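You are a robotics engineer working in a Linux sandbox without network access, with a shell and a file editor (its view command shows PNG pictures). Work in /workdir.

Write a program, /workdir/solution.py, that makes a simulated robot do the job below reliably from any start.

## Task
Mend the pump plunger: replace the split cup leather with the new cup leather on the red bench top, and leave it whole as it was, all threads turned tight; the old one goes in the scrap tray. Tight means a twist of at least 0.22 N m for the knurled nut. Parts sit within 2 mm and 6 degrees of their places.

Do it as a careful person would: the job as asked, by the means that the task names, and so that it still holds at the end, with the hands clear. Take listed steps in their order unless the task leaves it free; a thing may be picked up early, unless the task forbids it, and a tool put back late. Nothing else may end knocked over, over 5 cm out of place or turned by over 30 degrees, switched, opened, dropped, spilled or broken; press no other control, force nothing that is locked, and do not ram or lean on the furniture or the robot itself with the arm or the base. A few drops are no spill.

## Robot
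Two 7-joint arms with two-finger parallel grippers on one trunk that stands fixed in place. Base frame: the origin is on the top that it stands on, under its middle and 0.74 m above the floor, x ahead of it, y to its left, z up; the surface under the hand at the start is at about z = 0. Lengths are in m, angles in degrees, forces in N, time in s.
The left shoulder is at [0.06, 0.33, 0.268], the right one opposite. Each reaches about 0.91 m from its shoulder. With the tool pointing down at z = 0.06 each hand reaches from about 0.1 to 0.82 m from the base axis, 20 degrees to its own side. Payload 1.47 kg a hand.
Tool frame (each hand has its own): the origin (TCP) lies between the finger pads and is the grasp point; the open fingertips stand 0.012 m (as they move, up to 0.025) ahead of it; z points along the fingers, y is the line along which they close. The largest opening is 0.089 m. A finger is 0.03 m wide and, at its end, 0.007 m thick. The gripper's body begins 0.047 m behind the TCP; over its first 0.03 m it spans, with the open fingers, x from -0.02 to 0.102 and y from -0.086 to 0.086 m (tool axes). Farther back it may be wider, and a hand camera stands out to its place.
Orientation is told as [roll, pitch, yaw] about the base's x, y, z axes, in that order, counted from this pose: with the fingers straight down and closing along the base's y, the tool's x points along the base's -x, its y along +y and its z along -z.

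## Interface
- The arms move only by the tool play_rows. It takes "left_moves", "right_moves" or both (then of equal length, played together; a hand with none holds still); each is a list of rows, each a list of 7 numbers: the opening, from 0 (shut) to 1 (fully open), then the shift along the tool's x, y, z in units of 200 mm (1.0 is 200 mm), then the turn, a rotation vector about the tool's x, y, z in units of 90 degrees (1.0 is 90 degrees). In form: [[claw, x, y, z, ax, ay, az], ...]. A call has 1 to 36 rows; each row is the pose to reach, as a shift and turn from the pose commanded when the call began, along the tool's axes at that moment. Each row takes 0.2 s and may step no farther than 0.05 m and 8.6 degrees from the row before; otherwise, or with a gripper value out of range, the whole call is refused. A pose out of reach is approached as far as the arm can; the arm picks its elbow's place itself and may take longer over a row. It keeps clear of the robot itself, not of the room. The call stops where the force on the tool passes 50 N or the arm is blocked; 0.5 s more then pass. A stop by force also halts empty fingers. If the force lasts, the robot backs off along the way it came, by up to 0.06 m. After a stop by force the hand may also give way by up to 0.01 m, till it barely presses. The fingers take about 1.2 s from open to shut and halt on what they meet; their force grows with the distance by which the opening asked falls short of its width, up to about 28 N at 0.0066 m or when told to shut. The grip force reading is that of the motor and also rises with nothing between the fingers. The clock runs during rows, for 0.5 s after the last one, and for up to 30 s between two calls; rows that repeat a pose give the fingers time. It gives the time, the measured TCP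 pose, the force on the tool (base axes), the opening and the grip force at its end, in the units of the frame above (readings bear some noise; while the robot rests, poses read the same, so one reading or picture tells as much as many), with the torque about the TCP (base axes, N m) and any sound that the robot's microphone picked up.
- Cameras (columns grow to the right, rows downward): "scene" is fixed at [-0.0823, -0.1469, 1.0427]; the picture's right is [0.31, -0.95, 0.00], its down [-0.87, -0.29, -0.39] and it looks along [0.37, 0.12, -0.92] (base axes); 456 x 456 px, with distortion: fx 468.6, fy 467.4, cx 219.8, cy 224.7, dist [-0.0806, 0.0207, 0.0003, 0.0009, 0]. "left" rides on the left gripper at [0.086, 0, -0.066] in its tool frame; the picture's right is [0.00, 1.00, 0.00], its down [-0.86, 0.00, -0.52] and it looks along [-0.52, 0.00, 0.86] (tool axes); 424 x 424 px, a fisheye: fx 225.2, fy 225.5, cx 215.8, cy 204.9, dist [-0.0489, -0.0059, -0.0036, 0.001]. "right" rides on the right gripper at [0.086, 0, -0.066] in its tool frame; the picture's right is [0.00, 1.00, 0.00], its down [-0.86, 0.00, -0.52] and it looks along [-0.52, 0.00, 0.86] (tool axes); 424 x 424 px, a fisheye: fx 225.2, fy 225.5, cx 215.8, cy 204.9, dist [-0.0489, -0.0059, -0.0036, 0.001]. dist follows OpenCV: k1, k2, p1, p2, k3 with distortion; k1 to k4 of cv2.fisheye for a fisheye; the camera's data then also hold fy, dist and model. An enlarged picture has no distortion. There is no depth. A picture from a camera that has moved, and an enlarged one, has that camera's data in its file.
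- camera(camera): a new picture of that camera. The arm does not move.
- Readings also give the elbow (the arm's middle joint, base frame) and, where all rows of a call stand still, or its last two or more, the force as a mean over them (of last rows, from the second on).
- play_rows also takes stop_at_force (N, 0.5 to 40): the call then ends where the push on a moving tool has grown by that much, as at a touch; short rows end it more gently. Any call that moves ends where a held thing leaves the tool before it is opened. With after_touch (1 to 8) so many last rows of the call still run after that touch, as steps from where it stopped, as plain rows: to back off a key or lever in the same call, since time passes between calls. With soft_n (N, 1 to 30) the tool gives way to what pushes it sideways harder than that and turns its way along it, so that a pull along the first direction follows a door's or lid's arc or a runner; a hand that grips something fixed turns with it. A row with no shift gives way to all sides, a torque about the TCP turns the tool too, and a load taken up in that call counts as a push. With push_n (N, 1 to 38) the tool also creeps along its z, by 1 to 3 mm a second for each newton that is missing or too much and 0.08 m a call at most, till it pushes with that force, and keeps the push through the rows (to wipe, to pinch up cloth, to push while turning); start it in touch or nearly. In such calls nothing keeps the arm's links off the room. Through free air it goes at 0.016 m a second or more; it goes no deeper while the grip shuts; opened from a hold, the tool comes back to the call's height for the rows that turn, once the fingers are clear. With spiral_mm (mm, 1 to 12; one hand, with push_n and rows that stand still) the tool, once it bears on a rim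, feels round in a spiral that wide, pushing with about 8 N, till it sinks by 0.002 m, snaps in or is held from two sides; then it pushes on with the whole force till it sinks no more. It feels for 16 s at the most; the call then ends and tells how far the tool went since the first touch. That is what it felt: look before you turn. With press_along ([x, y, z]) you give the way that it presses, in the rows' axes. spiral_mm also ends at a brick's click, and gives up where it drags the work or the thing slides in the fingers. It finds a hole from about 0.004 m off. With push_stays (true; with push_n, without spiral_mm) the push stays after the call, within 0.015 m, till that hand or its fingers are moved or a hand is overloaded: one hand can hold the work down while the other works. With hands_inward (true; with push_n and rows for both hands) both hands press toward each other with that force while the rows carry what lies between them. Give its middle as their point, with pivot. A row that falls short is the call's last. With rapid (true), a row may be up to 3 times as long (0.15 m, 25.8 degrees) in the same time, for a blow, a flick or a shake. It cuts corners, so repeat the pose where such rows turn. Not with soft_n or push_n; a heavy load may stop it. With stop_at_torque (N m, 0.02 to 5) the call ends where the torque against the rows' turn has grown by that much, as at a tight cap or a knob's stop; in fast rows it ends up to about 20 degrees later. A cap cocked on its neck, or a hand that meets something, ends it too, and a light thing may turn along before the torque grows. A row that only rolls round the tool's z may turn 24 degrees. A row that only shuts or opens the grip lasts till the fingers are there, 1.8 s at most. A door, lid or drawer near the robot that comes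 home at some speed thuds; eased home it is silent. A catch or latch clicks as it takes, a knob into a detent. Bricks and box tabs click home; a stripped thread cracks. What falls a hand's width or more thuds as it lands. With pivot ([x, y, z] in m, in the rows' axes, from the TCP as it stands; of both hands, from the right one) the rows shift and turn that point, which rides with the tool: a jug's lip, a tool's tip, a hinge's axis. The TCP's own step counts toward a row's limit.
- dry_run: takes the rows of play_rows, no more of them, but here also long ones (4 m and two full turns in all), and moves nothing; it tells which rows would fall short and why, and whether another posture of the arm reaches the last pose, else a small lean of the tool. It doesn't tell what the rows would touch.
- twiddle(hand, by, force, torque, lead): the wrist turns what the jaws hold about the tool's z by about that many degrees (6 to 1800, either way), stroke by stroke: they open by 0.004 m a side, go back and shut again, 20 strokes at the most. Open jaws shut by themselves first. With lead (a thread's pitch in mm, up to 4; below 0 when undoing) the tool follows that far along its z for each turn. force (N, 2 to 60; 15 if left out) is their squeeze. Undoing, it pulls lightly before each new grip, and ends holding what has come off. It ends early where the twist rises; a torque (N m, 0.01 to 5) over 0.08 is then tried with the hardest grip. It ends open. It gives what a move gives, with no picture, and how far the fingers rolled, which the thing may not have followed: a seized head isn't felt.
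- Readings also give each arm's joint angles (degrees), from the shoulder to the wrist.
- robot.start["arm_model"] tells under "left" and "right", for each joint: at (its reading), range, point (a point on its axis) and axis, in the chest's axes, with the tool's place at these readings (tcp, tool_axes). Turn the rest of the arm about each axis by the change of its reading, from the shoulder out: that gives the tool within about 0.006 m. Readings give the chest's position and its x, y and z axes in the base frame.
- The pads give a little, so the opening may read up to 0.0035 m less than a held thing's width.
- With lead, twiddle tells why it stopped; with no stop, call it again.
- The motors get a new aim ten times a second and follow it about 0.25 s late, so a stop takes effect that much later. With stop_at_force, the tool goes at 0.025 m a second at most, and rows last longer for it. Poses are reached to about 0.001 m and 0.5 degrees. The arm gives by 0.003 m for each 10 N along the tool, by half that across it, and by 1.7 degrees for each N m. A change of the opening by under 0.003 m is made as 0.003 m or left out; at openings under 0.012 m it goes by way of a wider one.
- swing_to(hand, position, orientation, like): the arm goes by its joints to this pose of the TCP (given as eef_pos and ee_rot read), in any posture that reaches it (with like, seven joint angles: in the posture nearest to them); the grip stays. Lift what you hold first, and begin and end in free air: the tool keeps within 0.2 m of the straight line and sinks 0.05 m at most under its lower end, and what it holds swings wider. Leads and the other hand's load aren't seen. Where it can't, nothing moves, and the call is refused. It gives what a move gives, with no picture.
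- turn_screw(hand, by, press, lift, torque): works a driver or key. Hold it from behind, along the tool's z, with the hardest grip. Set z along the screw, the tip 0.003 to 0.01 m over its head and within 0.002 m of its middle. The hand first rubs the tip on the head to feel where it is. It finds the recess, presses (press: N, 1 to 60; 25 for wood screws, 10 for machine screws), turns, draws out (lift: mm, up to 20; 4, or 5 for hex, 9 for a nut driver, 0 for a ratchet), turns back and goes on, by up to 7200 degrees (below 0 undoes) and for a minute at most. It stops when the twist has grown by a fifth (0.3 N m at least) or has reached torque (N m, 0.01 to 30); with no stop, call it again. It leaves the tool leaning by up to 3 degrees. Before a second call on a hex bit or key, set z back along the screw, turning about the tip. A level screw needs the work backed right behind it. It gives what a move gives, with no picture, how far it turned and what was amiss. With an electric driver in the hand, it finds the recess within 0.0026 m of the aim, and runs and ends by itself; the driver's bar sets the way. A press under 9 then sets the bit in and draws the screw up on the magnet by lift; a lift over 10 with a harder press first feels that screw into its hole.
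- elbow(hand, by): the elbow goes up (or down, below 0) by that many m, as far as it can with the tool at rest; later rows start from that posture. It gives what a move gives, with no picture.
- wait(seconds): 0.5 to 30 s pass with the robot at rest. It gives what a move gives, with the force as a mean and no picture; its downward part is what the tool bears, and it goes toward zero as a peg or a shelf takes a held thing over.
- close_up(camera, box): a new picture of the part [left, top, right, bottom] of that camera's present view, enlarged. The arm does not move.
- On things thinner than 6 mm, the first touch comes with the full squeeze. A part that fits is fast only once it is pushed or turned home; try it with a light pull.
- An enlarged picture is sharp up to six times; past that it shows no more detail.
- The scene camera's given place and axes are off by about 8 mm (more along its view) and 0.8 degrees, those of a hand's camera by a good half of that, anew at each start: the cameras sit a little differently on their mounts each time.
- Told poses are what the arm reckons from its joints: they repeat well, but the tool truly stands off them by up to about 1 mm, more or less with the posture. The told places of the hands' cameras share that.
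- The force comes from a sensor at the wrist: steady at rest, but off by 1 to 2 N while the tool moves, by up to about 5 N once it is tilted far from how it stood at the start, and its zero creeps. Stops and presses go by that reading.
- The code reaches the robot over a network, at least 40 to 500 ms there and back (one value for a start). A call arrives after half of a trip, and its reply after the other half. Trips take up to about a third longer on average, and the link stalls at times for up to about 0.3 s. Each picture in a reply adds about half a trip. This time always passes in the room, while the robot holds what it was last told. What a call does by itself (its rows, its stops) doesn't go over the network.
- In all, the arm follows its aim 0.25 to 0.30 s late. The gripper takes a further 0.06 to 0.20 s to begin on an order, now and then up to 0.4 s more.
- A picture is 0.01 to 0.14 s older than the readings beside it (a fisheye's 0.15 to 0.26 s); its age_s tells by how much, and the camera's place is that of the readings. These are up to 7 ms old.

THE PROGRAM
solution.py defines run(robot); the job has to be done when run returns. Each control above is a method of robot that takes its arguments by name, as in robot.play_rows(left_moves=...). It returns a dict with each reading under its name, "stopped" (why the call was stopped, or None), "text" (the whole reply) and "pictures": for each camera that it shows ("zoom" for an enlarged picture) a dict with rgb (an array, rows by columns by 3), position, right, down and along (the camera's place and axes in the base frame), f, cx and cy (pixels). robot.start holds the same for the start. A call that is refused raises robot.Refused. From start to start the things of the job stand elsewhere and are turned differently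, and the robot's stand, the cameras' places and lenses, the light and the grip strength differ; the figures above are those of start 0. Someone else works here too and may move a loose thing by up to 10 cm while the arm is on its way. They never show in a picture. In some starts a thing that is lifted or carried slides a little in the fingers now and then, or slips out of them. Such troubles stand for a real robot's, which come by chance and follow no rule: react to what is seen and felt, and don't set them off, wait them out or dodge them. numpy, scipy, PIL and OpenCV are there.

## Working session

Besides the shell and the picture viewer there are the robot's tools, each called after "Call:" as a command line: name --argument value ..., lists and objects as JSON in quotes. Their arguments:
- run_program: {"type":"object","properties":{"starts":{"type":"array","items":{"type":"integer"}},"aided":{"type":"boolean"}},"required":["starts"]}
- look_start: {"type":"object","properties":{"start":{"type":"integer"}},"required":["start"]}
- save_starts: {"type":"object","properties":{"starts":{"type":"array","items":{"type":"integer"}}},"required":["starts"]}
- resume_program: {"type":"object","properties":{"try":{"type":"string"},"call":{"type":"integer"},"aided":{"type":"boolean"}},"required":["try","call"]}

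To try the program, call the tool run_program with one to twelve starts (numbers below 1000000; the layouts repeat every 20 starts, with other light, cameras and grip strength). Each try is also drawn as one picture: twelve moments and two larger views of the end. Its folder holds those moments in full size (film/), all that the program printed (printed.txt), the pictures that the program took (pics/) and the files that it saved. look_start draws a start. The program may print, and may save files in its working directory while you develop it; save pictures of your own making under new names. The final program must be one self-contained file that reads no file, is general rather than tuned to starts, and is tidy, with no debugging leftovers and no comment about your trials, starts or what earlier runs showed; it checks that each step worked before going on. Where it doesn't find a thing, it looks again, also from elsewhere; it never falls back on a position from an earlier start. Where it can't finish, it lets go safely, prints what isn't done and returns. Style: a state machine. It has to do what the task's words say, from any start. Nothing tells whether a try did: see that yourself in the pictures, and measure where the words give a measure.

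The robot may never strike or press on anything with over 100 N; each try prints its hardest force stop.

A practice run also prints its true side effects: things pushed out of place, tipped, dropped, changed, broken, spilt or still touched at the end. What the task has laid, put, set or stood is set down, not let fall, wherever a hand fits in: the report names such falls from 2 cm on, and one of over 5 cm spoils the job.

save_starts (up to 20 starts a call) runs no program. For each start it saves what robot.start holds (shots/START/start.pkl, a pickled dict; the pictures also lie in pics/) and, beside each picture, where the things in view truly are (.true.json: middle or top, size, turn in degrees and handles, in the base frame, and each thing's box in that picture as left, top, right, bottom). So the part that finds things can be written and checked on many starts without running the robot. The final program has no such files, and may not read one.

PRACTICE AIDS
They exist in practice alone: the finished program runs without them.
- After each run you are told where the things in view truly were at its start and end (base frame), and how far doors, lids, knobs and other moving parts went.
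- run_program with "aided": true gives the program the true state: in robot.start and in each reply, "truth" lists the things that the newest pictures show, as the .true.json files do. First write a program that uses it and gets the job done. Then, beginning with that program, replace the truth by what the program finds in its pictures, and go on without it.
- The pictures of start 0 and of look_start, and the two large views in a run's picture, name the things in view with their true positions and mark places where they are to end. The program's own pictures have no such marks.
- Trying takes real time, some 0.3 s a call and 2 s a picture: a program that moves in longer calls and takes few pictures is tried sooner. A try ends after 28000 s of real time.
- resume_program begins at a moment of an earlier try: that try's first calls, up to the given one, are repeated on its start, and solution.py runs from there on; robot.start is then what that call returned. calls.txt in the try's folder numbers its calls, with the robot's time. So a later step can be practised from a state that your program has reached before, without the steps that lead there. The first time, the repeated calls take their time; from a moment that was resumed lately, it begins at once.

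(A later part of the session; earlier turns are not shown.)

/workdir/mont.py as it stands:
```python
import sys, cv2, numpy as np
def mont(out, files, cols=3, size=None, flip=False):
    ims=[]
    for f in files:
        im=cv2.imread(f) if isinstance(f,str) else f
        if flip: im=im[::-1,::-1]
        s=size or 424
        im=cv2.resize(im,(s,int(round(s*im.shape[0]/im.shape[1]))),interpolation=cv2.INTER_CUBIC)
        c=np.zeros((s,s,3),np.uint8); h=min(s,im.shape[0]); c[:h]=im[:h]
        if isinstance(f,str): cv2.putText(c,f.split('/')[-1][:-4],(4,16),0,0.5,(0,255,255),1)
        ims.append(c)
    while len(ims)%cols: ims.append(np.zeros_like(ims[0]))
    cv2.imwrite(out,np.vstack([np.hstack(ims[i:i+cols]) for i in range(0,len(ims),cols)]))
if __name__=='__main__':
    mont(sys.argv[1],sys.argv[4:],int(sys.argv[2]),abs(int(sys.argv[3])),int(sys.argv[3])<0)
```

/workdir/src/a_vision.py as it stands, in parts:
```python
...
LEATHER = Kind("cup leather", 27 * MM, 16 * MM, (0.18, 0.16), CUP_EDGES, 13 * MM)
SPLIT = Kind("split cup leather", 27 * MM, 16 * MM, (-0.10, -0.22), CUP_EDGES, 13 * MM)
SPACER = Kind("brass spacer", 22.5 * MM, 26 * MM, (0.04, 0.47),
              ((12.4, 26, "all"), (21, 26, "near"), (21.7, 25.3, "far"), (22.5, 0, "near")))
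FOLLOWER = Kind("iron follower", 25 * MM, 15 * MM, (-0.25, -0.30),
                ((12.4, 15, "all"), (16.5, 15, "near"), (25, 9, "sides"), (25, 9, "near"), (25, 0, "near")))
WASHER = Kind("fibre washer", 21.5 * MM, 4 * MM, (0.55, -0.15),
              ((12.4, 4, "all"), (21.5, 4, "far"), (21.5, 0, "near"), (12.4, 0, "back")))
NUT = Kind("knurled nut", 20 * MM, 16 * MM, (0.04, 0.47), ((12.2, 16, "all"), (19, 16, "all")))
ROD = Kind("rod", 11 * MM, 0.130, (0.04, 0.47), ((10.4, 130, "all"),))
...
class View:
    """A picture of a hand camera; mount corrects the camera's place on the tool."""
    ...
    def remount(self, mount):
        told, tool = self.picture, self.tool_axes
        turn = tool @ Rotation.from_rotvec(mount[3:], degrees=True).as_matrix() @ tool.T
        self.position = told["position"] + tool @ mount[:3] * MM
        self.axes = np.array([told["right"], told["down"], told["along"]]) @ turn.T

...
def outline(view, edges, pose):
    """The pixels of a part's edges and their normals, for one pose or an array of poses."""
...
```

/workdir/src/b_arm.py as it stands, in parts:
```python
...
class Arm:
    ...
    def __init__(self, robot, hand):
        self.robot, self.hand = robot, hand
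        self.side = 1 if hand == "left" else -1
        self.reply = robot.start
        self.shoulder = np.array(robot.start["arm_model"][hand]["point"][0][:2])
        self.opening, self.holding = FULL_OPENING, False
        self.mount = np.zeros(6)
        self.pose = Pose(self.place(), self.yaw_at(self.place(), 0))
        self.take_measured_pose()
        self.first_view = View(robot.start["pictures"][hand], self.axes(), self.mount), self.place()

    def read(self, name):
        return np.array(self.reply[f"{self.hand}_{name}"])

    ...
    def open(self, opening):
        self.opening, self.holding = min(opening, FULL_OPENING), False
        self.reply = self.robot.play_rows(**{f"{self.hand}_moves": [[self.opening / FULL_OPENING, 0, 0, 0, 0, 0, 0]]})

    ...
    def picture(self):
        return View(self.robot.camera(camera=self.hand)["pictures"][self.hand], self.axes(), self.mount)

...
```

```bash
cd /workdir && cat src/c_job.py
```

```text
# ---------------------------------------------------------------- the job

# The plunger from the bottom up: each part and the height of its foot.
STACK = ((LEATHER, 0.056), (SPACER, 0.072), (LEATHER, 0.086), (FOLLOWER, 0.102), (WASHER, 0.117), (NUT, 0.121))
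PITCH = 2 * MM
THREAD_LENGTH = 8 * MM
STROKE = 100                # the wrist turns the nut from so far on one side of its middle to the other
TIGHT = 0.38                # N m, well over the 0.22 asked for
LOWEST_OVER_ROD = 0.0855    # any lower, and the palm meets the rod
SPARE_OPENING = 16 * MM
HIGH = 0.38                 # clear of everything on the bench
GOOD_MATCH = 0.5


@dataclass(eq=False)
class Part:
    kind: Kind
    seat: float                 # the height of its foot on the rod
    foot: np.ndarray = None     # where it lies, or was last seen

    @property
    def width(self):
        return 2 * self.kind.radius

    def grip_height(self, on_rod):
        """The height of the TCP over its foot when it is gripped."""
        tips = (-1.5 if on_rod else 0.3) * MM if self.kind is WASHER else 2.5 * MM
        return tips + fingertip(self.width)


class State(Enum):
    SURVEY = auto()
    CALIBRATE = auto()
    DECIDE = auto()
    UNSCREW = auto()
    LIFT_OFF = auto()
    PARK = auto()
    SCRAP = auto()
    SEARCH = auto()
    FETCH = auto()
    FIT = auto()
    START_THREAD = auto()
    TIGHTEN = auto()
    INSPECT = auto()
    RECOVER = auto()
    DONE = auto()


class Mender:
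    """The state machine. Each state is the method of its name, and returns the next state."""

    def __init__(self, robot):
        self.robot = robot
        self.arms = [Arm(robot, "left"), Arm(robot, "right")]
        self.worker = None      # the arm that works at the rod
        self.arm = None         # the arm that is out over the bench; the other one is folded away
        self.rod = self.tray = self.leaflet = self.back = self.bench = None
        self.stack = [Part(kind, seat) for kind, seat in STACK]
        self.goal = []          # the stack as it is to be
        self.new, self.split = Part(LEATHER, 0), None
        self.loose = []         # parts that lie at known places
        self.part = None        # the part that is being handled
        self.in_hand = None     # its foot in the tool frame
        self.nut_rise = 0.0
        self.scrapped = self.tight = False
        self.visits = {}

    def run(self):
        state = State.SURVEY
        try:
            while state is not State.DONE:
                state = self.step(state)
            print("The plunger is mended.")
        except Stuck as reason:
            self.let_go()
            print(f"Stopped: {reason}. Not done: {', '.join(self.undone())}.")

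    def step(self, state):
        visit = (state, self.part)
        self.visits[visit] = self.visits.get(visit, 0) + 1
        if self.visits[visit] > 12:
            raise Stuck(f"the step {state.name} keeps failing")
        try:
            return getattr(self, state.name.lower())()
        except Dropped:
            print(f"The {self.part.kind.name} left the fingers.")
            self.part.foot = self.arm.place() * (1, 1, 0)
            return State.SEARCH
        except (Blocked, self.robot.Refused) as reason:
            print(f"{state.name} was hindered: {reason}")
            return State.RECOVER

    # ------------------------------------------------------------ states

    def survey(self):
        """Finds the plunger, the tray, the leaflet and the new leather, and chooses the working arm."""
        for arm in self.arms:
            arm.go(arm.pose.at_height(max(HIGH, arm.pose.place[2])))
        for x, y in ((0.25, 0.17), (0.32, 0.14), (0.24, 0.28)):
            for arm in sorted(self.arms, key=lambda arm: arm.side * arm.pose.place[1]):
                arm.swing(self.lookout(arm, x, y))
            views = [arm.picture() for arm in self.arms]
            self.rod, self.tray = find_plunger(views), find_tray(views)
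            if self.rod is not None and self.tray is not None:
                self.back = self.tray[1] - 90
                self.leaflet = find_leaflet(views, self.back)
                if self.leaflet is not None:
                    break
        else:
            raise Stuck("the plunger, the tray or the leaflet is not to be seen")
        ends = [self.leaflet[0] + side * LEAFLET_WIDTH / 2 * direction(self.leaflet[1] + 90) for side in (-1, 1)]
        self.bench = Delaunay([self.rod, self.tray[0], *ends, *(arm.shoulder for arm in self.arms)])
        any(self.spot(arm, view, self.new) for arm, view in zip(self.arms, views))
        self.worker = self.arm = min(self.arms, key=self.strain)
        self.fold(self.helper())
        return State.CALIBRATE

    def calibrate(self):
        """Looks at the nut from all round, to learn where the rod is and how the camera sits."""
        arm, nut = self.worker, self.stack[-1]
        arm.open(FULL_OPENING)
        views, poses = [], []
        for twist, ahead, aside, height in ((0, 0, 0, 0.215), (-90, 0, 0, 0.17), (0, 0, 0, 0.17), (90, 0, 0, 0.17),
                                            (0, 0, 0.04, 0.19), (0, 0, -0.04, 0.19), (0, -0.05, 0, 0.19)):
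            over = self.over_rod(height, twist)
            self.travel(replace(over, place=over.place + over.axes @ (ahead, aside, 0)), rest=2)
            foot = np.r_[self.rod, nut.seat]
            view = arm.close_up([foot + NUT.height * UP], NUT.radius + 15 * MM)
            pose, match = fit_standing(view, NUT, foot, 15, depth=10)
            if match > GOOD_MATCH:
                views.append(view)
                poses.append(pose)
                self.rod = np.mean(poses, axis=0)[:2] * MM
        if len(views) < 5:
            return State.SURVEY
        mount, pose, error = calibrate(views, poses)
        if error > 2:
            return State.SURVEY
        arm.mount, self.rod = mount, pose[:2] * MM
        self.tell_leathers_apart()
        return State.DECIDE

    def decide(self):
        if self.stack != self.goal[:len(self.stack)]:
            self.part = self.stack[-1]
            return State.UNSCREW if self.part.kind is NUT else State.LIFT_OFF
        if not self.scrapped:
            self.part = self.split
        elif self.stack != self.goal:
            self.part = self.goal[len(self.stack)]
        else:
            self.part = self.stack[-1]
            return State.INSPECT if self.tight else State.TIGHTEN
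        return State.FETCH if self.part in self.loose else State.SEARCH

    def unscrew(self):
        """Turns the nut off under a light pull, so that it stays in the fingers when the thread ends."""
        arm = self.use(self.worker)
        self.tight = False
        self.come_to_nut(-STROKE)
        for _ in range(14):
            weightless = self.grip_nut(-STROKE)
            rise = PITCH * 2 * STROKE / 360
            arm.go(arm.pose.raised(1 * MM))
            arm.go(arm.pose.raised(rise, 2 * STROKE))
            self.nut_rise = min(self.nut_rise + rise, THREAD_LENGTH)
            if self.nut_rise > THREAD_LENGTH - PITCH / 2 and not self.thread_holds(weightless):
                self.take_from_stack(self.part.seat + THREAD_LENGTH - self.nut_grip())
                return self.draw_off()
            arm.open(self.part.width + SPARE_OPENING)
        raise Stuck("the nut does not come off")

    def lift_off(self):
        """Takes the top part off the rod."""
        arm, part = self.use(self.worker), self.part
        grip = self.over_rod(max(part.seat + part.grip_height(on_rod=True), LOWEST_OVER_ROD))
        arm.open(part.width + SPARE_OPENING)
        self.travel(grip.at_height(0.17))
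        if not (arm.go(grip, stop_at_force=8) and arm.shut_on(part.width)):
            return State.RECOVER
        self.take_from_stack(part.seat - grip.place[2])
        return self.draw_off()

    def park(self):
        """Sets the held part down on a free piece of the bench."""
        arm, part = self.arm, self.part
        for spot in self.free_spots():
            for stance in self.stances(arm, spot, part.width + SPARE_OPENING, self.in_hand, arm.pose.lean, 12 * MM)[:2]:
                if abs(arm.twist_of(stance)) < 100 and self.can_get_to(stance):
                    if self.set_down(stance):
                        part.foot = spot
                        self.loose.append(part)
                        return State.DECIDE
                    self.loose.append(Part(SPACER, 0, spot))
                    return State.PARK
        raise Stuck(f"there is no free place for the {part.kind.name}")

    def scrap(self):
        """Sets the split leather down in the tray, with the fingers along its longer side."""
        arm, part = self.arm, self.part
        for twist in (0, 70, -70):
            self.travel(self.within_reach(arm, self.tray[0], 0.2, twist))
            tray = find_tray([arm.picture()], self.tray[0], (0.22, 0.22))
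            if tray is not None:
                self.tray = tray
                break
        else:
            raise Stuck("the tray is not to be seen")
        floor = np.r_[self.tray[0], TRAY_FLOOR]
        for stance in self.stances(arm, floor, part.width + 10 * MM, self.in_hand, arm.pose.lean):
            if self.can_get_to(stance):
                if not self.set_down(stance, 10 * MM):
                    return State.SCRAP
                part.foot = floor
                view = arm.close_up([floor + part.kind.height * UP], part.kind.radius + 12 * MM)
                self.scrapped = fit_standing(view, part.kind, floor, 12)[1] > GOOD_MATCH
                return State.DECIDE
        return State.PARK

    def search(self):
        """Looks for a part that is not where it was thought to be, from one place after another."""
        part = self.part
        if part in self.loose:
            self.loose.remove(part)
        self.arm.open(FULL_OPENING)
        last_seen = self.rod if part.foot is None else part.foot[:2]
        if distance(last_seen, self.rod) < 0.03 and self.fell_on_rod():
            return State.DECIDE
        for arm in (self.worker, self.helper()):
            self.use(arm)
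            for shift in ((0, 0), (0.1, 0.13), (0.1, -0.13), (-0.08, -0.2), (-0.08, 0.2)):
                vantage = self.within_reach(arm, last_seen + shift, 0.32, 0)
                if self.can_get_to(vantage, 0):
                    self.travel(vantage, rest=1)
                    if self.spot(arm, arm.picture(), part):
                        return State.DECIDE
        raise Stuck(f"the {part.kind.name} is not to be found")

    def fetch(self):
        """Picks the part up from where it lies, after a last look at it."""
        part = self.part
        stance = self.choose_grip()
        arm = self.arm
        arm.open(part.width + SPARE_OPENING)
        self.travel(stance.raised(0.045), rest=2)
        view = arm.close_up([part.foot + part.kind.height * UP], part.kind.radius + 12 * MM)
        pose, match = fit_standing(view, part.kind, part.foot, 12)
        if match < GOOD_MATCH:
            return State.SEARCH
        shift = np.r_[pose[:2] * MM - part.foot[:2], 0]
        part.foot, stance = part.foot + shift, replace(stance, place=stance.place + shift)
        arm.go(stance.raised(0.03))
        if not (arm.go(stance, stop_at_force=6) and arm.shut_on(part.width)):
            return State.SEARCH
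        self.loose.remove(part)
        self.in_hand = (part.foot - stance.place) @ stance.axes
        arm.go(stance.raised(0.03))
        if part is self.split:
            return State.SCRAP
        return State.FIT if arm is self.worker and abs(stance.lean) < 3 else State.PARK

    def fit(self):
        """Measures the held part and the rod in one picture, and slides the part down to its seat."""
        arm, part = self.arm, self.part
        for _ in range(2):
            over = self.align()
            if over is None:
                break
            entry = over.raised(-part.kind.bore_foot)
            arm.go(entry.raised(12 * MM))
            self.creep_to(entry.raised(2 * MM))
            if part.kind is NUT:
                return State.START_THREAD
            seated = over.at_height(max(over.place[2] - ROD.height + part.seat, LOWEST_OVER_ROD))
            if self.slide_down(entry, seated):
                arm.open(part.width + SPARE_OPENING)
                arm.go(seated.at_height(0.17))
                self.stack.append(part)
                return State.DECIDE
            self.draw_off()
        return State.PARK

    def start_thread(self):
        """Sets the nut on the end of the thread and turns it until the thread holds it."""
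        arm = self.arm
        arm.go(arm.pose, rest=2)
        weightless = arm.read("ft_force")[2]
        expected = arm.pose.raised(-3 * MM)
        arm.go(expected.raised(-2 * MM), step=0.6 * MM, stop_at_force=3)
        if arm.pose.place[2] < expected.place[2] + 1.2 * MM:
            arm.go(arm.pose.raised(-0.5 * MM))
            turn = -arm.twist_of(arm.pose) - STROKE
            rise = PITCH * turn / 360
            if self.turn_nut(turn, stop_at_torque=0.2) and self.thread_holds(weightless, 2.5 * MM):
                arm.open(self.part.width + SPARE_OPENING)
                self.stack.append(self.part)
                self.nut_rise = THREAD_LENGTH + rise
                return State.TIGHTEN
        self.draw_off()
        return State.FIT

    def tighten(self):
        """Runs the nut down, and turns it on in small steps until the twist is reached."""
        arm = self.use(self.worker)
        self.come_to_nut(STROKE)
        for _ in range(16):
            self.grip_nut(STROKE)
            while arm.twist_of(arm.pose) > 5 - STROKE and not self.tight:
                begin = arm.pose.yaw
                pace = 8.3 if self.nut_rise > PITCH else 5
                free = self.turn_nut(-arm.twist_of(arm.pose) - STROKE, turn=pace, stop_at_torque=0.15)
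                self.nut_rise = max(self.nut_rise + PITCH * (arm.pose.yaw - begin) / 360, 0)
                self.tight = not free and self.wrench()
            arm.open(self.part.width + SPARE_OPENING)
            if self.tight:
                return State.INSPECT
        raise Stuck("the nut does not get tight")

    def inspect(self):
        """Checks by the height of the nut that all parts are home, and takes the hand away."""
        arm, nut = self.use(self.worker), self.stack[-1]
        self.travel(self.over_rod(0.17), rest=2)
        foot = np.r_[self.rod, nut.seat]
        pose, match = fit_standing(arm.close_up([foot + NUT.height * UP], NUT.radius + 8 * MM), NUT, foot, 3, depth=8)
        if match < GOOD_MATCH or pose[2] * MM > nut.seat + 1.5 * MM:
            self.tight = False
            self.nut_rise = float(np.clip(pose[2] * MM - nut.seat, 0, THREAD_LENGTH))
            return State.TIGHTEN
        self.travel(arm.pose.at_height(0.3))
        return State.DONE

    def recover(self):
        """Backs out after a move that did not end as it should."""
        arm = self.arm
< truncated lines 337-366 >
... notes its place if it is."""
        def allowed(points):
            free = clearance([*self.fixtures(), *self.lying()], points * (1, 1, 0)) > 5 * MM
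            for height in (0.07, 0.1, 0.13):
                share = (height - points[..., 2:]) / (view.position[2] - points[..., 2:])
                sight = points + share * (view.position - points)
                free &= np.linalg.norm(sight[..., :2] - self.rod, axis=-1) > 0.03
            return free

        for place in loose_candidates(view, part.kind, allowed):
            foot = np.r_[place, 0]
            close = arm.close_up([foot + part.kind.height * UP], part.kind.radius + 15 * MM)
            pose, match = fit_standing(close, part.kind, foot, 12)
            if match > GOOD_MATCH:
                part.foot = np.r_[pose[:2] * MM, 0]
                self.loose.append(part)
                return True
        return False

    def fell_on_rod(self):
        """Whether the part has slid down the rod onto the stack."""
        arm, part = self.use(self.worker), self.part
        self.travel(self.over_rod(0.17), rest=2)
        foot = np.r_[self.rod, part.seat + (THREAD_LENGTH if part.kind is NUT else 0)]
        view = arm.close_up([foot + part.kind.height * UP], part.kind.radius + 8 * MM)
        if fit_standing(view, part.kind, foot, 3, depth=2)[1] < GOOD_MATCH:
            return False
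        self.stack.append(part)
        self.nut_rise = THREAD_LENGTH
        return True

    def align(self):
        """The pose at which the held part's foot is level with the rod's top and its bore on the rod."""
        arm, kind = self.arm, self.part.kind
        look = self.over_rod(0.215, STROKE if kind is NUT else 0)
        self.travel(look, rest=2)
        foot = arm.place() + arm.axes() @ self.in_hand
        view = arm.close_up([foot, foot + kind.height * UP, np.r_[self.rod, ROD.height + 15 * MM]], kind.radius + 3 * MM)
        pose, match = fit_held(view, kind, foot)
        if match < GOOD_MATCH or np.hypot(*pose[3:]) > 2.5:
            return None
        self.in_hand = (pose[:3] * MM - arm.place()) @ arm.axes()
        rod, match = fit_standing(view, ROD, np.r_[self.rod, 0], 2)
        rod = (rod[:2] * MM + self.rod) / 2 if match > GOOD_MATCH else self.rod
        bore = self.in_hand + (kind.bore_foot + (kind.height - kind.bore_foot) / 4) * axis_of(pose) @ arm.axes()
        return replace(look, place=np.r_[rod - (look.axes @ bore)[:2], ROD.height - (look.axes @ self.in_hand)[2]])

    # ------------------------------------------------------------ at the rod

    def over_rod(self, height, twist=0):
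        return Pose(np.r_[self.rod, height], self.worker.yaw_at(self.rod, twist))

    def take_from_stack(self, foot_over_tcp):
        self.stack.pop()
        self.in_hand = np.array([0, 0, -foot_over_tcp])

    def draw_off(self):
        """Lifts the held part straight off the rod."""
        arm = self.arm
        clear = arm.pose.at_height(max(ROD.height + self.in_hand[2] + 8 * MM, arm.pose.place[2] + MM))
        if not arm.go(clear, stop_at_force=15):
            raise Blocked(f"the {self.part.kind.name} binds on the rod")
        return State.SCRAP if self.part is self.split else State.PARK

    def creep_to(self, goal):
        """Goes down to the goal, making up for what the arm lags sideways."""
        lag = (self.arm.pose.place - self.arm.place()) * (1, 1, 0)
        self.arm.go(replace(goal, place=goal.place + np.clip(lag, -MM, MM) / 2), step=5 * MM)

    def slide_down(self, entry, seated):
        """Feels the part onto the rod and lowers it. True if it got to its seat."""
        arm = self.arm
        near_seat = seated.raised(3 * MM)
        if not arm.go(entry.raised(-5 * MM), step=MM, stop_at_force=3):
            return False
        if not arm.go(near_seat, step=3 * MM, stop_at_force=6):
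            return False
        arm.go(seated.raised(-MM * (seated.place[2] > LOWEST_OVER_ROD)), step=MM, stop_at_force=4)
        return arm.pose.place[2] < seated.place[2] + 2 * MM

    def nut_grip(self):
        return self.part.seat + self.nut_rise + self.part.grip_height(on_rod=True)

    def come_to_nut(self, twist):
        arm = self.arm
        if distance(arm.pose.place, self.rod) > 3 * MM or arm.pose.place[2] > self.nut_grip() + 5 * MM:
            arm.open(self.part.width + SPARE_OPENING)
            self.travel(self.over_rod(0.18, twist))
            if not arm.go(self.over_rod(self.nut_grip(), twist), stop_at_force=8):
                raise Blocked("the fingers do not pass the nut")

    def grip_nut(self, twist):
        """Takes a new hold of the nut. Gives the force reading with no pull on the hand."""
        arm = self.arm
        grip = self.over_rod(self.nut_grip(), twist)
        arm.go(replace(grip, yaw=arm.pose.yaw))
        arm.go(grip, turn=23, rest=2)
        weightless = arm.read("ft_force")[2]
        if not arm.shut_on(self.part.width):
            raise Blocked("the nut is not between the fingers")
        self.in_hand = np.array([0, 0, self.part.grip_height(on_rod=True)])
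        return weightless

    def turn_nut(self, angle, **options):
        """Turns the held nut about its own axis, following the thread."""
        pose = self.arm.pose
        goal = pose.raised(PITCH * angle / 360, angle)
        return self.arm.go(replace(goal, place=goal.place + (pose.axes - goal.axes) @ self.in_hand), **options)

    def thread_holds(self, weightless, lift=1.5 * MM):
        self.arm.go(self.arm.pose.raised(lift), rest=3)
        return self.arm.read("ft_force")[2] < weightless - 3

    def wrench(self):
        """Turns the seated nut on by small steps. True once it has stood the twist."""
        arm, twists = self.arm, []
        while arm.twist_of(arm.pose) > -STROKE - 30 and len(twists) < 40:
            arm.go(arm.pose.raised(0, -2), rest=3)
            twists.append(arm.read("moment")[2])
            if len(twists) > 1 and min(twists[-2:]) > TIGHT - 0.04 and np.mean(twists[-2:]) > TIGHT:
                return True
        return False

    # ------------------------------------------------------------ on the bench

    def choose_grip(self):
        """Brings out an arm that can grip the part, the working one if it can, and gives the pose."""
        part = self.part
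        self.loose.remove(part)
        try:
            for arm in (self.worker, self.helper()):
                in_hand = np.array([0, 0, part.grip_height(on_rod=False)])
                for stance in self.stances(arm, part.foot, part.width + SPARE_OPENING, in_hand)[:6]:
                    self.use(arm)
                    if self.can_get_to(stance):
                        return stance
        finally:
            self.loose.append(part)
        raise Stuck(f"no hand can get at the {part.kind.name}")

    def set_down(self, stance, spare=SPARE_OPENING):
        """Lowers the held part until it touches, and lets go. False if it meets something too early."""
        arm = self.arm
        self.travel(stance.raised(0.045))
        if not arm.go(stance.raised(8 * MM), stop_at_force=6):
            arm.go(stance.raised(0.045))
            return False
        arm.go(stance.raised(-4 * MM), step=1.5 * MM, stop_at_force=3)
        arm.open(self.part.width + spare)
        arm.go(stance.raised(0.045), rest=1)
        return True

    def free_spots(self):
        """Places for a part on the bench, those near the rod and easy to reach first."""
        spots = Plan(self.rod, (0.36, 0.36), 0.02).points(0).reshape(-1, 3)
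        others = [replace(solid, radius=0.045) for solid in self.lying()]
        spots = spots[(self.bench.find_simplex(spots[:, :2]) >= 0)
                      & (clearance([*self.fixtures(), *self.workpieces(), *others], spots) >= 0)]
        room = clearance([replace(solid, height=1) for solid in (*self.fixtures(), *self.workpieces(), *others)], spots)
        return sorted(spots[room > 0.045], key=lambda spot: distance(spot, self.rod) + sum(
            awkwardness(arm.reach_to(spot)) for arm in {self.arm, self.worker}))

    # ------------------------------------------------------------ getting about

    def fixtures(self):
        """What the hand keeps away from: the robot's stand, the leaflet and the room behind that."""
        foot, yaw = self.leaflet
        middle = foot + direction(yaw) * LEAFLET_DEPTH / 2
        behind = self.rod + direction(self.back) * ((middle - self.rod) @ direction(self.back) + 0.62)
        return [Solid(np.zeros(2), 0.1, 0.075), Solid(np.zeros(2), 1, 0.05),
                *(Solid(arm.shoulder, 0.35, 0.065) for arm in self.arms),
                Solid(middle, LEAFLET_HEIGHT, 0.005, (LEAFLET_DEPTH, LEAFLET_WIDTH), yaw, LEAFLET_LEAN),
                Solid(behind, 2, 0, (1, 4), self.back)]

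    def workpieces(self):
        """The plunger in its vise on its board, and the walls of the tray."""
        top = self.stack[-1].seat + self.stack[-1].kind.height if self.stack else 0.06
        middle, yaw = self.tray
        length, width = TRAY_SIZE
        walls = [Solid(middle + direction(yaw + turn) * across / 2, TRAY_HEIGHT, 0.002, (0, along), yaw + turn)
                 for turn, across, along in zip((0, 90, 180, 270), (length, width) * 2, (width, length) * 2)]
        return [Solid(self.rod, ROD.height, ROD.radius), Solid(self.rod, top, LEATHER.radius),
                Solid(self.rod, 0.05, 0, (0.08, 0.07), self.back), Solid(self.rod, 0.014, 0, (0.1, 0.15), self.back),
                *walls]

    def lying(self):
        return [Solid(part.foot, part.foot[2] + part.kind.height, part.kind.radius) for part in self.loose]

    def room_at(self, poses, shape):
        points = np.array([pose.place + shape @ pose.axes.T for pose in poses])
        return clearance([*self.fixtures(), *self.workpieces(), *self.lying()], points).min(1)

    def stances(self, arm, foot, opening, in_hand, lean=0.0, margin=4 * MM):
        """Poses in which the hand has room with a part's foot at this place, best first."""
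        if not 0.17 < arm.reach_to(foot) < 0.74:
            return []
        twists = np.arange(-150, 151, 10)
        turned = [Pose(foot, arm.yaw_at(foot, twist), lean) for twist in twists]
        poses = [replace(pose, place=foot - pose.axes @ in_hand) for pose in turned]
        room = self.room_at(poses, hand_shape(opening))
        cost = (twists / 90) ** 2 + 0.03 / np.clip(room, MM, 0.03)
        return [poses[k] for k in np.argsort(cost) if room[k] > margin]

    def route(self, goal):
        """Corners of the lowest clear way to the goal: up, across and down; None if there is none."""
        arm, start = self.arm, self.arm.pose
        shape = hand_shape(self.part.width if arm.holding else arm.opening)
        if arm.holding:
            rim = [self.in_hand + self.part.kind.radius * np.r_[direction(angle), 0] for angle in range(0, 360, 30)]
            shape = np.vstack([shape, rim, self.in_hand])
        lowest = max(start.place[2], goal.place[2])
        for height in sorted({max(lowest, level) for level in (0, 0.12, 0.17, 0.19, 0.21, 0.26, 0.33)}):
            for via in ([], [Pose(np.r_[self.rod, height], arm.yaw_at(self.rod, 0))]):
                corners = [start.at_height(height), *via, goal.at_height(height)]
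                across = [pose for a, b in zip(corners, corners[1:]) for pose in a.path_to(b, 0.015, 10)]
                ends = min(self.room_at([corners[0], corners[-1]], shape).min() - MM, 0.012)
                if (self.room_at(across, shape).min() > max(ends, 3 * MM)
                        and min(arm.reach_to(pose.place) for pose in across) > 0.16):
                    return [*corners, goal]
        return None

    def can_get_to(self, pose, hover=0.045):
        corners = self.route(pose.raised(hover))
        return corners is not None and self.arm.can_follow([*corners, pose])

    def travel(self, goal, rest=0):
        arm, corners = self.arm, self.route(goal)
        if corners is None:
            raise Blocked("there is no clear way")
        for corner in corners:
            if not np.allclose(np.r_[corner.place, corner.yaw, corner.lean],
                               np.r_[arm.pose.place, arm.pose.yaw, arm.pose.lean], atol=1e-4):
                arm.go(corner)
                arm.keep_elbow_up()
        if rest:
            arm.go(goal, rest=rest - 1)

    def rise_clear(self):
        self.arm.go(self.arm.pose.at_height(max(self.arm.pose.place[2], 0.2)), stop_at_force=20)

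    def within_reach(self, arm, place, height, twist):
        outward = place[:2] - arm.shoulder
        place = arm.shoulder + unit(outward) * np.clip(np.linalg.norm(outward), 0.22, 0.58)
        return Pose(np.r_[place, height], arm.yaw_at(place, twist))

    def lookout(self, arm, x=0.25, y=0.17):
        return Pose(np.array([x, arm.side * y, HIGH]), 0 if arm.side > 0 else 360)

    def helper(self):
        return next(arm for arm in self.arms if arm is not self.worker)

    def strain(self, arm):
        """How awkward the job is for this arm."""
        places = [self.rod, self.rod, self.tray[0], *(part.foot for part in self.loose)]
        return sum(awkwardness(arm.reach_to(place)) for place in places)

    def fold(self, arm):
        """Puts an arm out of the other's way, and not toward the room behind the bench."""
        arm.go(arm.pose.at_height(max(HIGH, arm.pose.place[2])))
        outward, reach = (0, 0.2) if arm.side * self.back > 20 else (40, 0.25)
        place = np.r_[arm.shoulder + reach * direction(arm.side * outward), 0.44]
        arm.swing(Pose(place, arm.yaw_at(place, arm.side * 120)))

    def use(self, arm):
        if arm is not self.arm:
            self.fold(self.arm)
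            self.arm = arm
            arm.swing(self.lookout(arm))
        return arm

    # ------------------------------------------------------------ giving up

    def let_go(self):
        """Sets down what the hand holds, where it can, and lifts the hand clear."""
        arm = self.arm
        try:
            if arm is not None and arm.holding:
                if self.part not in self.stack:
                    arm.go(arm.pose.at_height(0.01), step=3 * MM, stop_at_force=4)
                arm.open(self.part.width + SPARE_OPENING)
            if arm is not None:
                self.rise_clear()
        except (Dropped, Blocked, self.robot.Refused):
            print("The hand could not be taken clear.")

    def undone(self):
        steps = (("the split leather is not in the tray", self.scrapped),
                 ("the plunger is not put together with the new leather", self.stack == self.goal),
                 ("the nut is not known to be tight", self.tight))
        return [text for text, done in steps if not done] or ["the last look at the plunger"]


def awkwardness(reach):
    """A cost for working at this distance from the shoulder."""
    return 2 * max(0.28 - reach, reach - 0.52, 0) + (0 if 0.2 < reach < 0.68 else 0.5)


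def run(robot):
    Mender(robot).run()
```

```bash
cd /workdir && sed -n 333,372p src/c_job.py; head -60 runs/018_start1028/log.txt | cut -c1-220; cat t_fit.py | head -50
```

```text
    def recover(self):
        """Backs out after a move that did not end as it should."""
        arm = self.arm
        if not self.goal:
            return State.SURVEY
        if arm.holding and self.part not in self.stack:
            self.draw_off()
            return State.PARK
        arm.open(max(arm.opening, self.part.width + SPARE_OPENING))
        self.rise_clear()
        return State.SEARCH if self.part in self.loose else State.DECIDE

    # ------------------------------------------------------------ looking

    def tell_leathers_apart(self):
        """The split leather has lost the colour of the sound one. The new one is to take its place."""
        arm = self.worker
        over = self.over_rod(0.17)
        self.travel(replace(over, place=over.place + over.axes @ (0.025, 0, 0)), rest=1)
        view = arm.picture()
        facing = bearing(view.position[:2] - self.rod)

        def redness(leather):
            wall = np.array([[np.r_[self.rod + LEATHER.radius * direction(facing + angle), leather.seat + height]
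                              for angle in range(-40, 41, 10)] for height in (5 * MM, 8 * MM)])
            return np.median(view.hues(wall).sum(-1))

        self.split = min((part for part in self.stack if part.kind is LEATHER), key=redness)
        self.split.kind, self.new.seat = SPLIT, self.split.seat
        self.goal = [self.new if part is self.split else part for part in self.stack]

    def spot(self, arm, view, part):
        """Looks closely at what may be the part in this picture, and notes its place if it is."""
        def allowed(points):
            free = clearance([*self.fixtures(), *self.lying()], points * (1, 1, 0)) > 5 * MM
            for height in (0.07, 0.1, 0.13):
                share = (height - points[..., 2:]) / (view.position[2] - points[..., 2:])
                sight = points + share * (view.position - points)
                free &= np.linalg.norm(sight[..., :2] - self.rod, axis=-1) > 0.03
SURVEY 
  1 [0.9] play_ l p[0.3498, 0.1761, 0.4158] r[-0.1, 0.0, 0.0] F[0.0, 0.0, 0.0] Mz0.01 g0.0888 j[50, -28, -15, 111, -7, 96, -144]    
  2 [1.8] play_ r p[0.3827, -0.0814, 0.3979] r[0.0, 0.0, 0.0] F[-0.1, -0.1, 0.0] Mz0.0 g0.0888 j[42, -12, -3, 102, -1, 90, -142]    
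  3 [3.5] swing r p[0.2498, -0.17, 0.3799] r[0.0, 0.0, 0.0] F[0.3, 0.0, 0.0] Mz0.0 g0.0888 j[47, -43, -4, 128, -3, 95, -136]    
  4 [5.0] swing l p[0.2496, 0.17, 0.3799] r[0.0, -0.1, 0.0] F[0.6, -0.1, 0.1] Mz-0.01 g0.0888 j[47, -43, -4, 128, -3, 95, -136]    
   5 camera {'camera': 'left'}
   6 camera {'camera': 'right'}
   7 close_up {'camera': 'left', 'box': [170, 109, 242, 181]}
    FIT fit_standing cup leather [289.72, 153.15, 0.11, -0.06, -0.0] exp [288.0, 152.0, 0.0] match 0.9
  8 [8.2] play_ r p[0.2502, -0.1695, 0.3801] r[0.0, 0.0, 0.0] F[0.2, 0.0, 0.2] Mz-0.01 g0.0888 j[47, -43, -4, 128, -3, 95, -136]    
  9 [14.1] swing r p[0.2512, -0.4906, 0.4398] r[0.1, -0.3, 20.2] F[0.2, 0.1, 0.0] Mz0.0 g0.0888 j[-44, -38, 2, 115, 2, 104, 118]    
CALIBRATE 
  10 [15.1] play_ l p[0.25, 0.1699, 0.38] r[0.0, 0.0, 0.0] F[0.7, -0.1, 0.3] Mz-0.01 g0.0888 j[47, -43, -4, 128, -3, 95, -136]    
  11 [18.8] play_ l p[0.216, 0.0463, 0.38] r[-0.1, -0.1, 118.8] F[0.2, 0.2, 0.1] Mz0.0 g0.0888 j[16, -36, 30, 118, 17, 93, -19]    
  12 [20.3] elbow l p[0.2161, 0.0465, 0.3799] r[-0.1, 0.0, 118.6] F[0.5, 0.2, 0.0] Mz0.0 g0.0888 j[46, -29, 11, 119, 5, 90, -6]    ['left hand out of reach, approached as far as the arm can: row 1']
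  13 [22.2] play_ l p[0.2161, 0.0461, 0.2151] r[0.1, 0.1, 119.2] F[0.3, -0.5, 0.0] Mz-0.02 g0.0888 j[46, -29, 13, 146, 7, 63, -6]    
  14 [23.4] play_ l p[0.216, 0.0462, 0.215] r[0.1, 0.2, 119.2] F[0.0, 0.0, 0.1] Mz-0.01 g0.0888 j[46, -29, 13, 146, 7, 63, -6]    
   15 close_up {'camera': 'left', 'box': [169, 153, 265, 249]}
    FIT fit_standing knurled nut [225.83, 48.21, 128.38, 0.02, 0.02] exp [216.0, 46.5, 121.0] match 0.71
  16 [26.9] play_ l p[0.2253, 0.0481, 0.2147] r[-0.1, 0.1, 30.5] F[0.3, -0.1, 0.0] Mz0.0 g0.0888 j[62, -28, -2, 145, -1, 62, -89]    
  17 [28.0] play_ l p[0.2252, 0.0484, 0.1703] r[0.0, 0.1, 30.6] F[0.4, -0.4, -0.1] Mz-0.01 g0.0888 j[62, -24, -2, 150, -1, 54, -89]    
  18 [29.1] play_ l p[0.2253, 0.048, 0.1704] r[-0.1, 0.1, 30.6] F[0.4, -0.2, 0.1] Mz-0.01 g0.0888 j[62, -24, -2, 150, -1, 54, -89]    
   19 close_up {'camera': 'left', 'box': [158, 177, 278, 297]}
    FIT fit_standing knurled nut [219.43, 43.13, 128.2, 0.05, -0.04] exp [225.8, 48.2, 121.0] match 0.73
  20 [32.6] play_ l p[0.2224, 0.0453, 0.1696] r[0.2, 0.1, 120.1] F[0.3, 0.3, -0.4] Mz-0.01 g0.0888 j[47, -24, 12, 150, 7, 54, -5]    
  21 [33.8] play_ l p[0.222, 0.0453, 0.17] r[0.2, 0.1, 120.0] F[0.1, 0.2, -0.1] Mz0.0 g0.0888 j[47, -24, 12, 150, 7, 54, -5]    
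   22 close_up {'camera': 'left', 'box': [156, 175, 278, 297]}
    FIT fit_standing knurled nut [226.1, 48.19, 128.46, 0.02, 0.07] exp [222.6, 45.7, 121.0] match 0.71
  23 [37.2] play_ l p[0.2231, 0.0466, 0.1698] r[0.1, -0.2, -149.6] F[-0.2, 0.0, -0.4] Mz0.0 g0.0888 j[32, -27, 27, 150, 15, 55, 78]    
  24 [38.4] play_ l p[0.2231, 0.0466, 0.1698] r[0.0, -0.2, -149.7] F[-0.2, 0.0, -0.3] Mz-0.01 g0.0888 j[32, -27, 27, 150, 15, 55, 78]    
   25 close_up {'camera': 'left', 'box': [158, 174, 280, 296]}
    FIT fit_standing knurled nut [220.98, 54.96, 127.97, -0.0, 0.06] exp [223.8, 46.5, 121.0] match 0.74
  26 [39.9] play_ l p[0.2234, 0.0466, 0.1894] r[0.1, -0.2, -149.7] F[0.3, -0.2, -0.1] Mz-0.01 g0.0888 j[32, -29, 26, 148, 14, 59, 78]    
  27 [42.8] play_ l p[0.1881, 0.0288, 0.1903] r[-0.1, 0.1, 120.1] F[0.5, 0.0, -0.1] Mz0.0 g0.0888 j[51, -27, 15, 148, 8, 58, 1]    
  28 [43.9] play_ l p[0.1881, 0.0289, 0.1903] r[-0.1, 0.1, 120.3] F[0.4, -0.1, -0.1] Mz0.0 g0.0888 j[51, -27, 15, 148, 8, 58, 1]    
   29 close_up {'camera': 'left', 'box': [107, 166, 209, 268]}
    FIT fit_standing knurled nut [225.85, 48.53, 128.04, -0.01, 0.09] exp [223.1, 48.6, 121.0] match 0.69
  30 [45.8] play_ l p[0.2579, 0.0685, 0.1898] r[0.0, 0.1, 120.3] F[0.2, 0.0, -0.1] Mz0.0 g0.0888 j[45, -26, 7, 148, 4, 58, -10]    
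  31 [47.0] play_ l p[0.2575, 0.0683, 0.1898] r[-0.1, 0.1, 120.3] F[0.2, 0.0, 0.0] Mz-0.01 g0.0888 j[45, -26, 7, 148, 4, 58, -10]    
   32 close_up {'camera': 'left', 'box': [221, 166, 325, 270]}
    FIT fit_standing knurled nut [226.17, 48.14, 128.49, 0.09, 0.02] exp [223.6, 48.6, 121.0] match 0.78
  33 [48.8] play_ l p[0.1982, 0.0922, 0.1896] r[-0.2, 0.2, 120.3] F[0.8, 0.4, 0.0] Mz0.0 g0.0888 j[49, -39, 10, 156, 7, 62, -6]    
  34 [50.0] play_ l p[0.1989, 0.0917, 0.1898] r[-0.1, 0.1, 120.3] F[0.7, 0.1, 0.0] Mz0.0 g0.0888 j[49, -39, 10, 156, 7, 62, -6]    
   35 close_up {'camera': 'left', 'box': [155, 83, 281, 209]}
    FIT fit_standing knurled nut [226.19, 48.49, 128.68, 0.02, 0.02] exp [224.1, 48.5, 121.0] match 0.77
    CAL [ 1.09 12.02  9.52 -0.41  0.31 -0.25] [224.89  46.32 121.     0.     0.  ] 3.89
SURVEY 
  36 [53.2] play_ l p[0.1988, 0.0915, 0.3799] r[-0.1, 0.2, 120.3] F[0.4, 0.0, 0.1] Mz-0.01 g0.0888 j[48, -38, 7, 125, 4, 93, -6]    
  37 [54.2] play_ r p[0.2513, -0.4905, 0.4397] r[0.1, -0.2, 20.3] F[0.5, 0.1, 0.0] Mz-0.01 g0.0888 j[-44, -38, 2, 115, 2, 104, 118]    
  38 [57.7] swing l p[0.25, 0.1703, 0.3802] r[-0.2, 0.1, 0.3] F[0.4, 0.3, -0.2] Mz0.0 g0.0888 j[47, -43, -4, 128, -3, 95, -136]    
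  39 [63.6] swing r p[0.2502, -0.1702, 0.3798] r[-0.1, -0.2, -0.2] F[0.3, -0.2, 0.4] Mz-0.01 g0.0888 j[47, -43, -4, 128, -3, 95, -136]    
   40 camera {'camera': 'left'}
   41 camera {'camera': 'right'}
   42 close_up {'camera': 'left', 'box': [127, 86, 199, 158]}
    FIT fit_standing cup leather [239.02, 67.34, -0.02, -0.01, -0.02] exp [236.0, 66.0, 0.0] match 0.23
   43 close_up {'camera': 'left', 'box': [146, 72, 218, 144]}
    FIT fit_standing cup leather [206.65, 101.37, 0.01, -0.02, 0.0] exp [210.0, 104.0, 0.0] match 0.14
   44 close_up {'camera': 'left', 'box': [145, 87, 217, 159]}
    FIT fit_standing cup leather [241.86, 106.81, -0.0, 0.0, 0.01] exp [240.0, 102.0, 0.0] match 0.16
   45 close_up {'camera': 'right', 'box': [262, 88, 334, 160]}
import pickle, glob, time, numpy as np, sys
exec(open('src/a_vision.py').read())
from mont import mont
np.set_printoptions(precision=2,suppress=True,linewidth=200)
K={'nut':NUT,'washer':WASHER,'follower':FOLLOWER,'leather':LEATHER,'spacer':SPACER,'split':SPLIT,'rod':ROD}
N={'nut':'knurled nut','washer':'fibre washer','follower':'iron follower','leather':'cup leather','spacer':'brass spacer','split':'split cup leather'}
def draw(v,edges,pose,txt=''):
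    im=cv2.resize(v.picture['rgb'][:,:,::-1],None,fx=2,fy=2,interpolation=cv2.INTER_CUBIC)
    for u in outline(v,edges,pose)[0]: cv2.circle(im,(int((u[0]+.5)*8-2),int((u[1]+.5)*8-2)),6,(0,255,0),-1,cv2.LINE_AA,2)
    im=im[::-1,::-1].copy(); cv2.putText(im,txt,(5,40),0,1.1,(0,255,255),2); return im
if __name__=='__main__':
  ims=[]
  for f in sorted(glob.glob('runs/007_start3/z_*_[ud]*.pkl')):
    z=pickle.load(open(f,'rb')); n=f.split('_')[-2]; k=K[n]
    v=View(z,z['R'],np.array([-1,0.5,2.5,0,0,0]))
    c=min([t['centre'] for t in z['truth'] if t['name']==N[n]],key=lambda c:distance(c,z['tcp']))
    foot=np.array(c)-[0,0,k.height/2]; t0=time.time()
    if 'down' in f: pose,q=fit_standing(v,k,foot+[0.005,-0.004,0],12)
    else:
        e=np.r_[foot*1e3,0,0]+[2,0,2,0,0]; a=z['R'][:,0]
        pose,q=fit_part(v,k.edges,e,np.array([5,5,3,5,5]),poses_round(e,((*a,0,0),range(-8,9)),((0,0,1,0,0),range(-8,9)),((0,0,0,*a[:2]),range(-12,13,4)),((*z['R'][:,1],0,0),(-1,0,1))))
    print(f[16:],pose-np.r_[foot*1e3,0,0],round(q,2),round(time.time()-t0,2)); ims.append(draw(v,k.edges,pose,f'{q:.2f}'))
  mont('tmp/a.png',ims,4,480)
```

```bash
cd /workdir && cat > rp.py <<'EOF'
"""offline replay helpers"""
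import pickle, numpy as np, sys, cv2
exec(open('/workdir/src/a_vision.py').read())
exec(open('/workdir/src/b_arm.py').read())
from mont import mont
np.set_printoptions(precision=2,suppress=True,linewidth=200)
KINDS={k.name:k for k in (NUT,WASHER,FOLLOWER,LEATHER,SPACER,SPLIT,ROD)}
def load(run):
    return pickle.load(open(f'/workdir/runs/{run}/log.pkl','rb'))
def view_of(log,fit,true_mount=None):
    n,fn,kind,pose,match,pos,axes,tool=fit
    pics=log[n-1][2]['pictures']; pic=pics.get('zoom') or list(pics.values())[0]
    v=View(pic,tool,np.zeros(6)); 
    if true_mount is None: v.position,v.axes=pos,axes
    else: v.remount(np.array(true_mount,float))
    return v
def draw(v,edges,pose,txt='',im=None,col=(0,255,0)):
    im=cv2.resize(v.picture['rgb'][:,:,::-1],None,fx=2,fy=2,interpolation=cv2.INTER_CUBIC)
    if im.mean()<70: im=np.clip(im*(90/im.mean()),0,255).astype(np.uint8)
    if edges is not None:
      for u in outline(v,edges,pose)[0]: cv2.circle(im,(int((u[0]+.5)*8-2),int((u[1]+.5)*8-2)),6,col,-1,cv2.LINE_AA,2)
    im=im[::-1,::-1].copy(); cv2.putText(im,txt,(5,40),0,1.1,(0,255,255),2); return im
if __name__=='__main__':
    start,log,fits=load(sys.argv[1]); ns=[int(a) for a in sys.argv[2:]]
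    ims=[]
    for f in fits:
        if ns and f[0] not in ns: continue
        v=view_of(log,f); ims.append(draw(v,KINDS[f[2]].edges,f[3],f'{f[0]} {f[2][:8]} {f[4]:.2f}'))
    mont('tmp/a.png',ims,min(4,len(ims)),480 if len(ims)>2 else 700)
EOF
python rp.py 018_start1028 15 19 22 25 29 32 35
```

```text
(no output)
```

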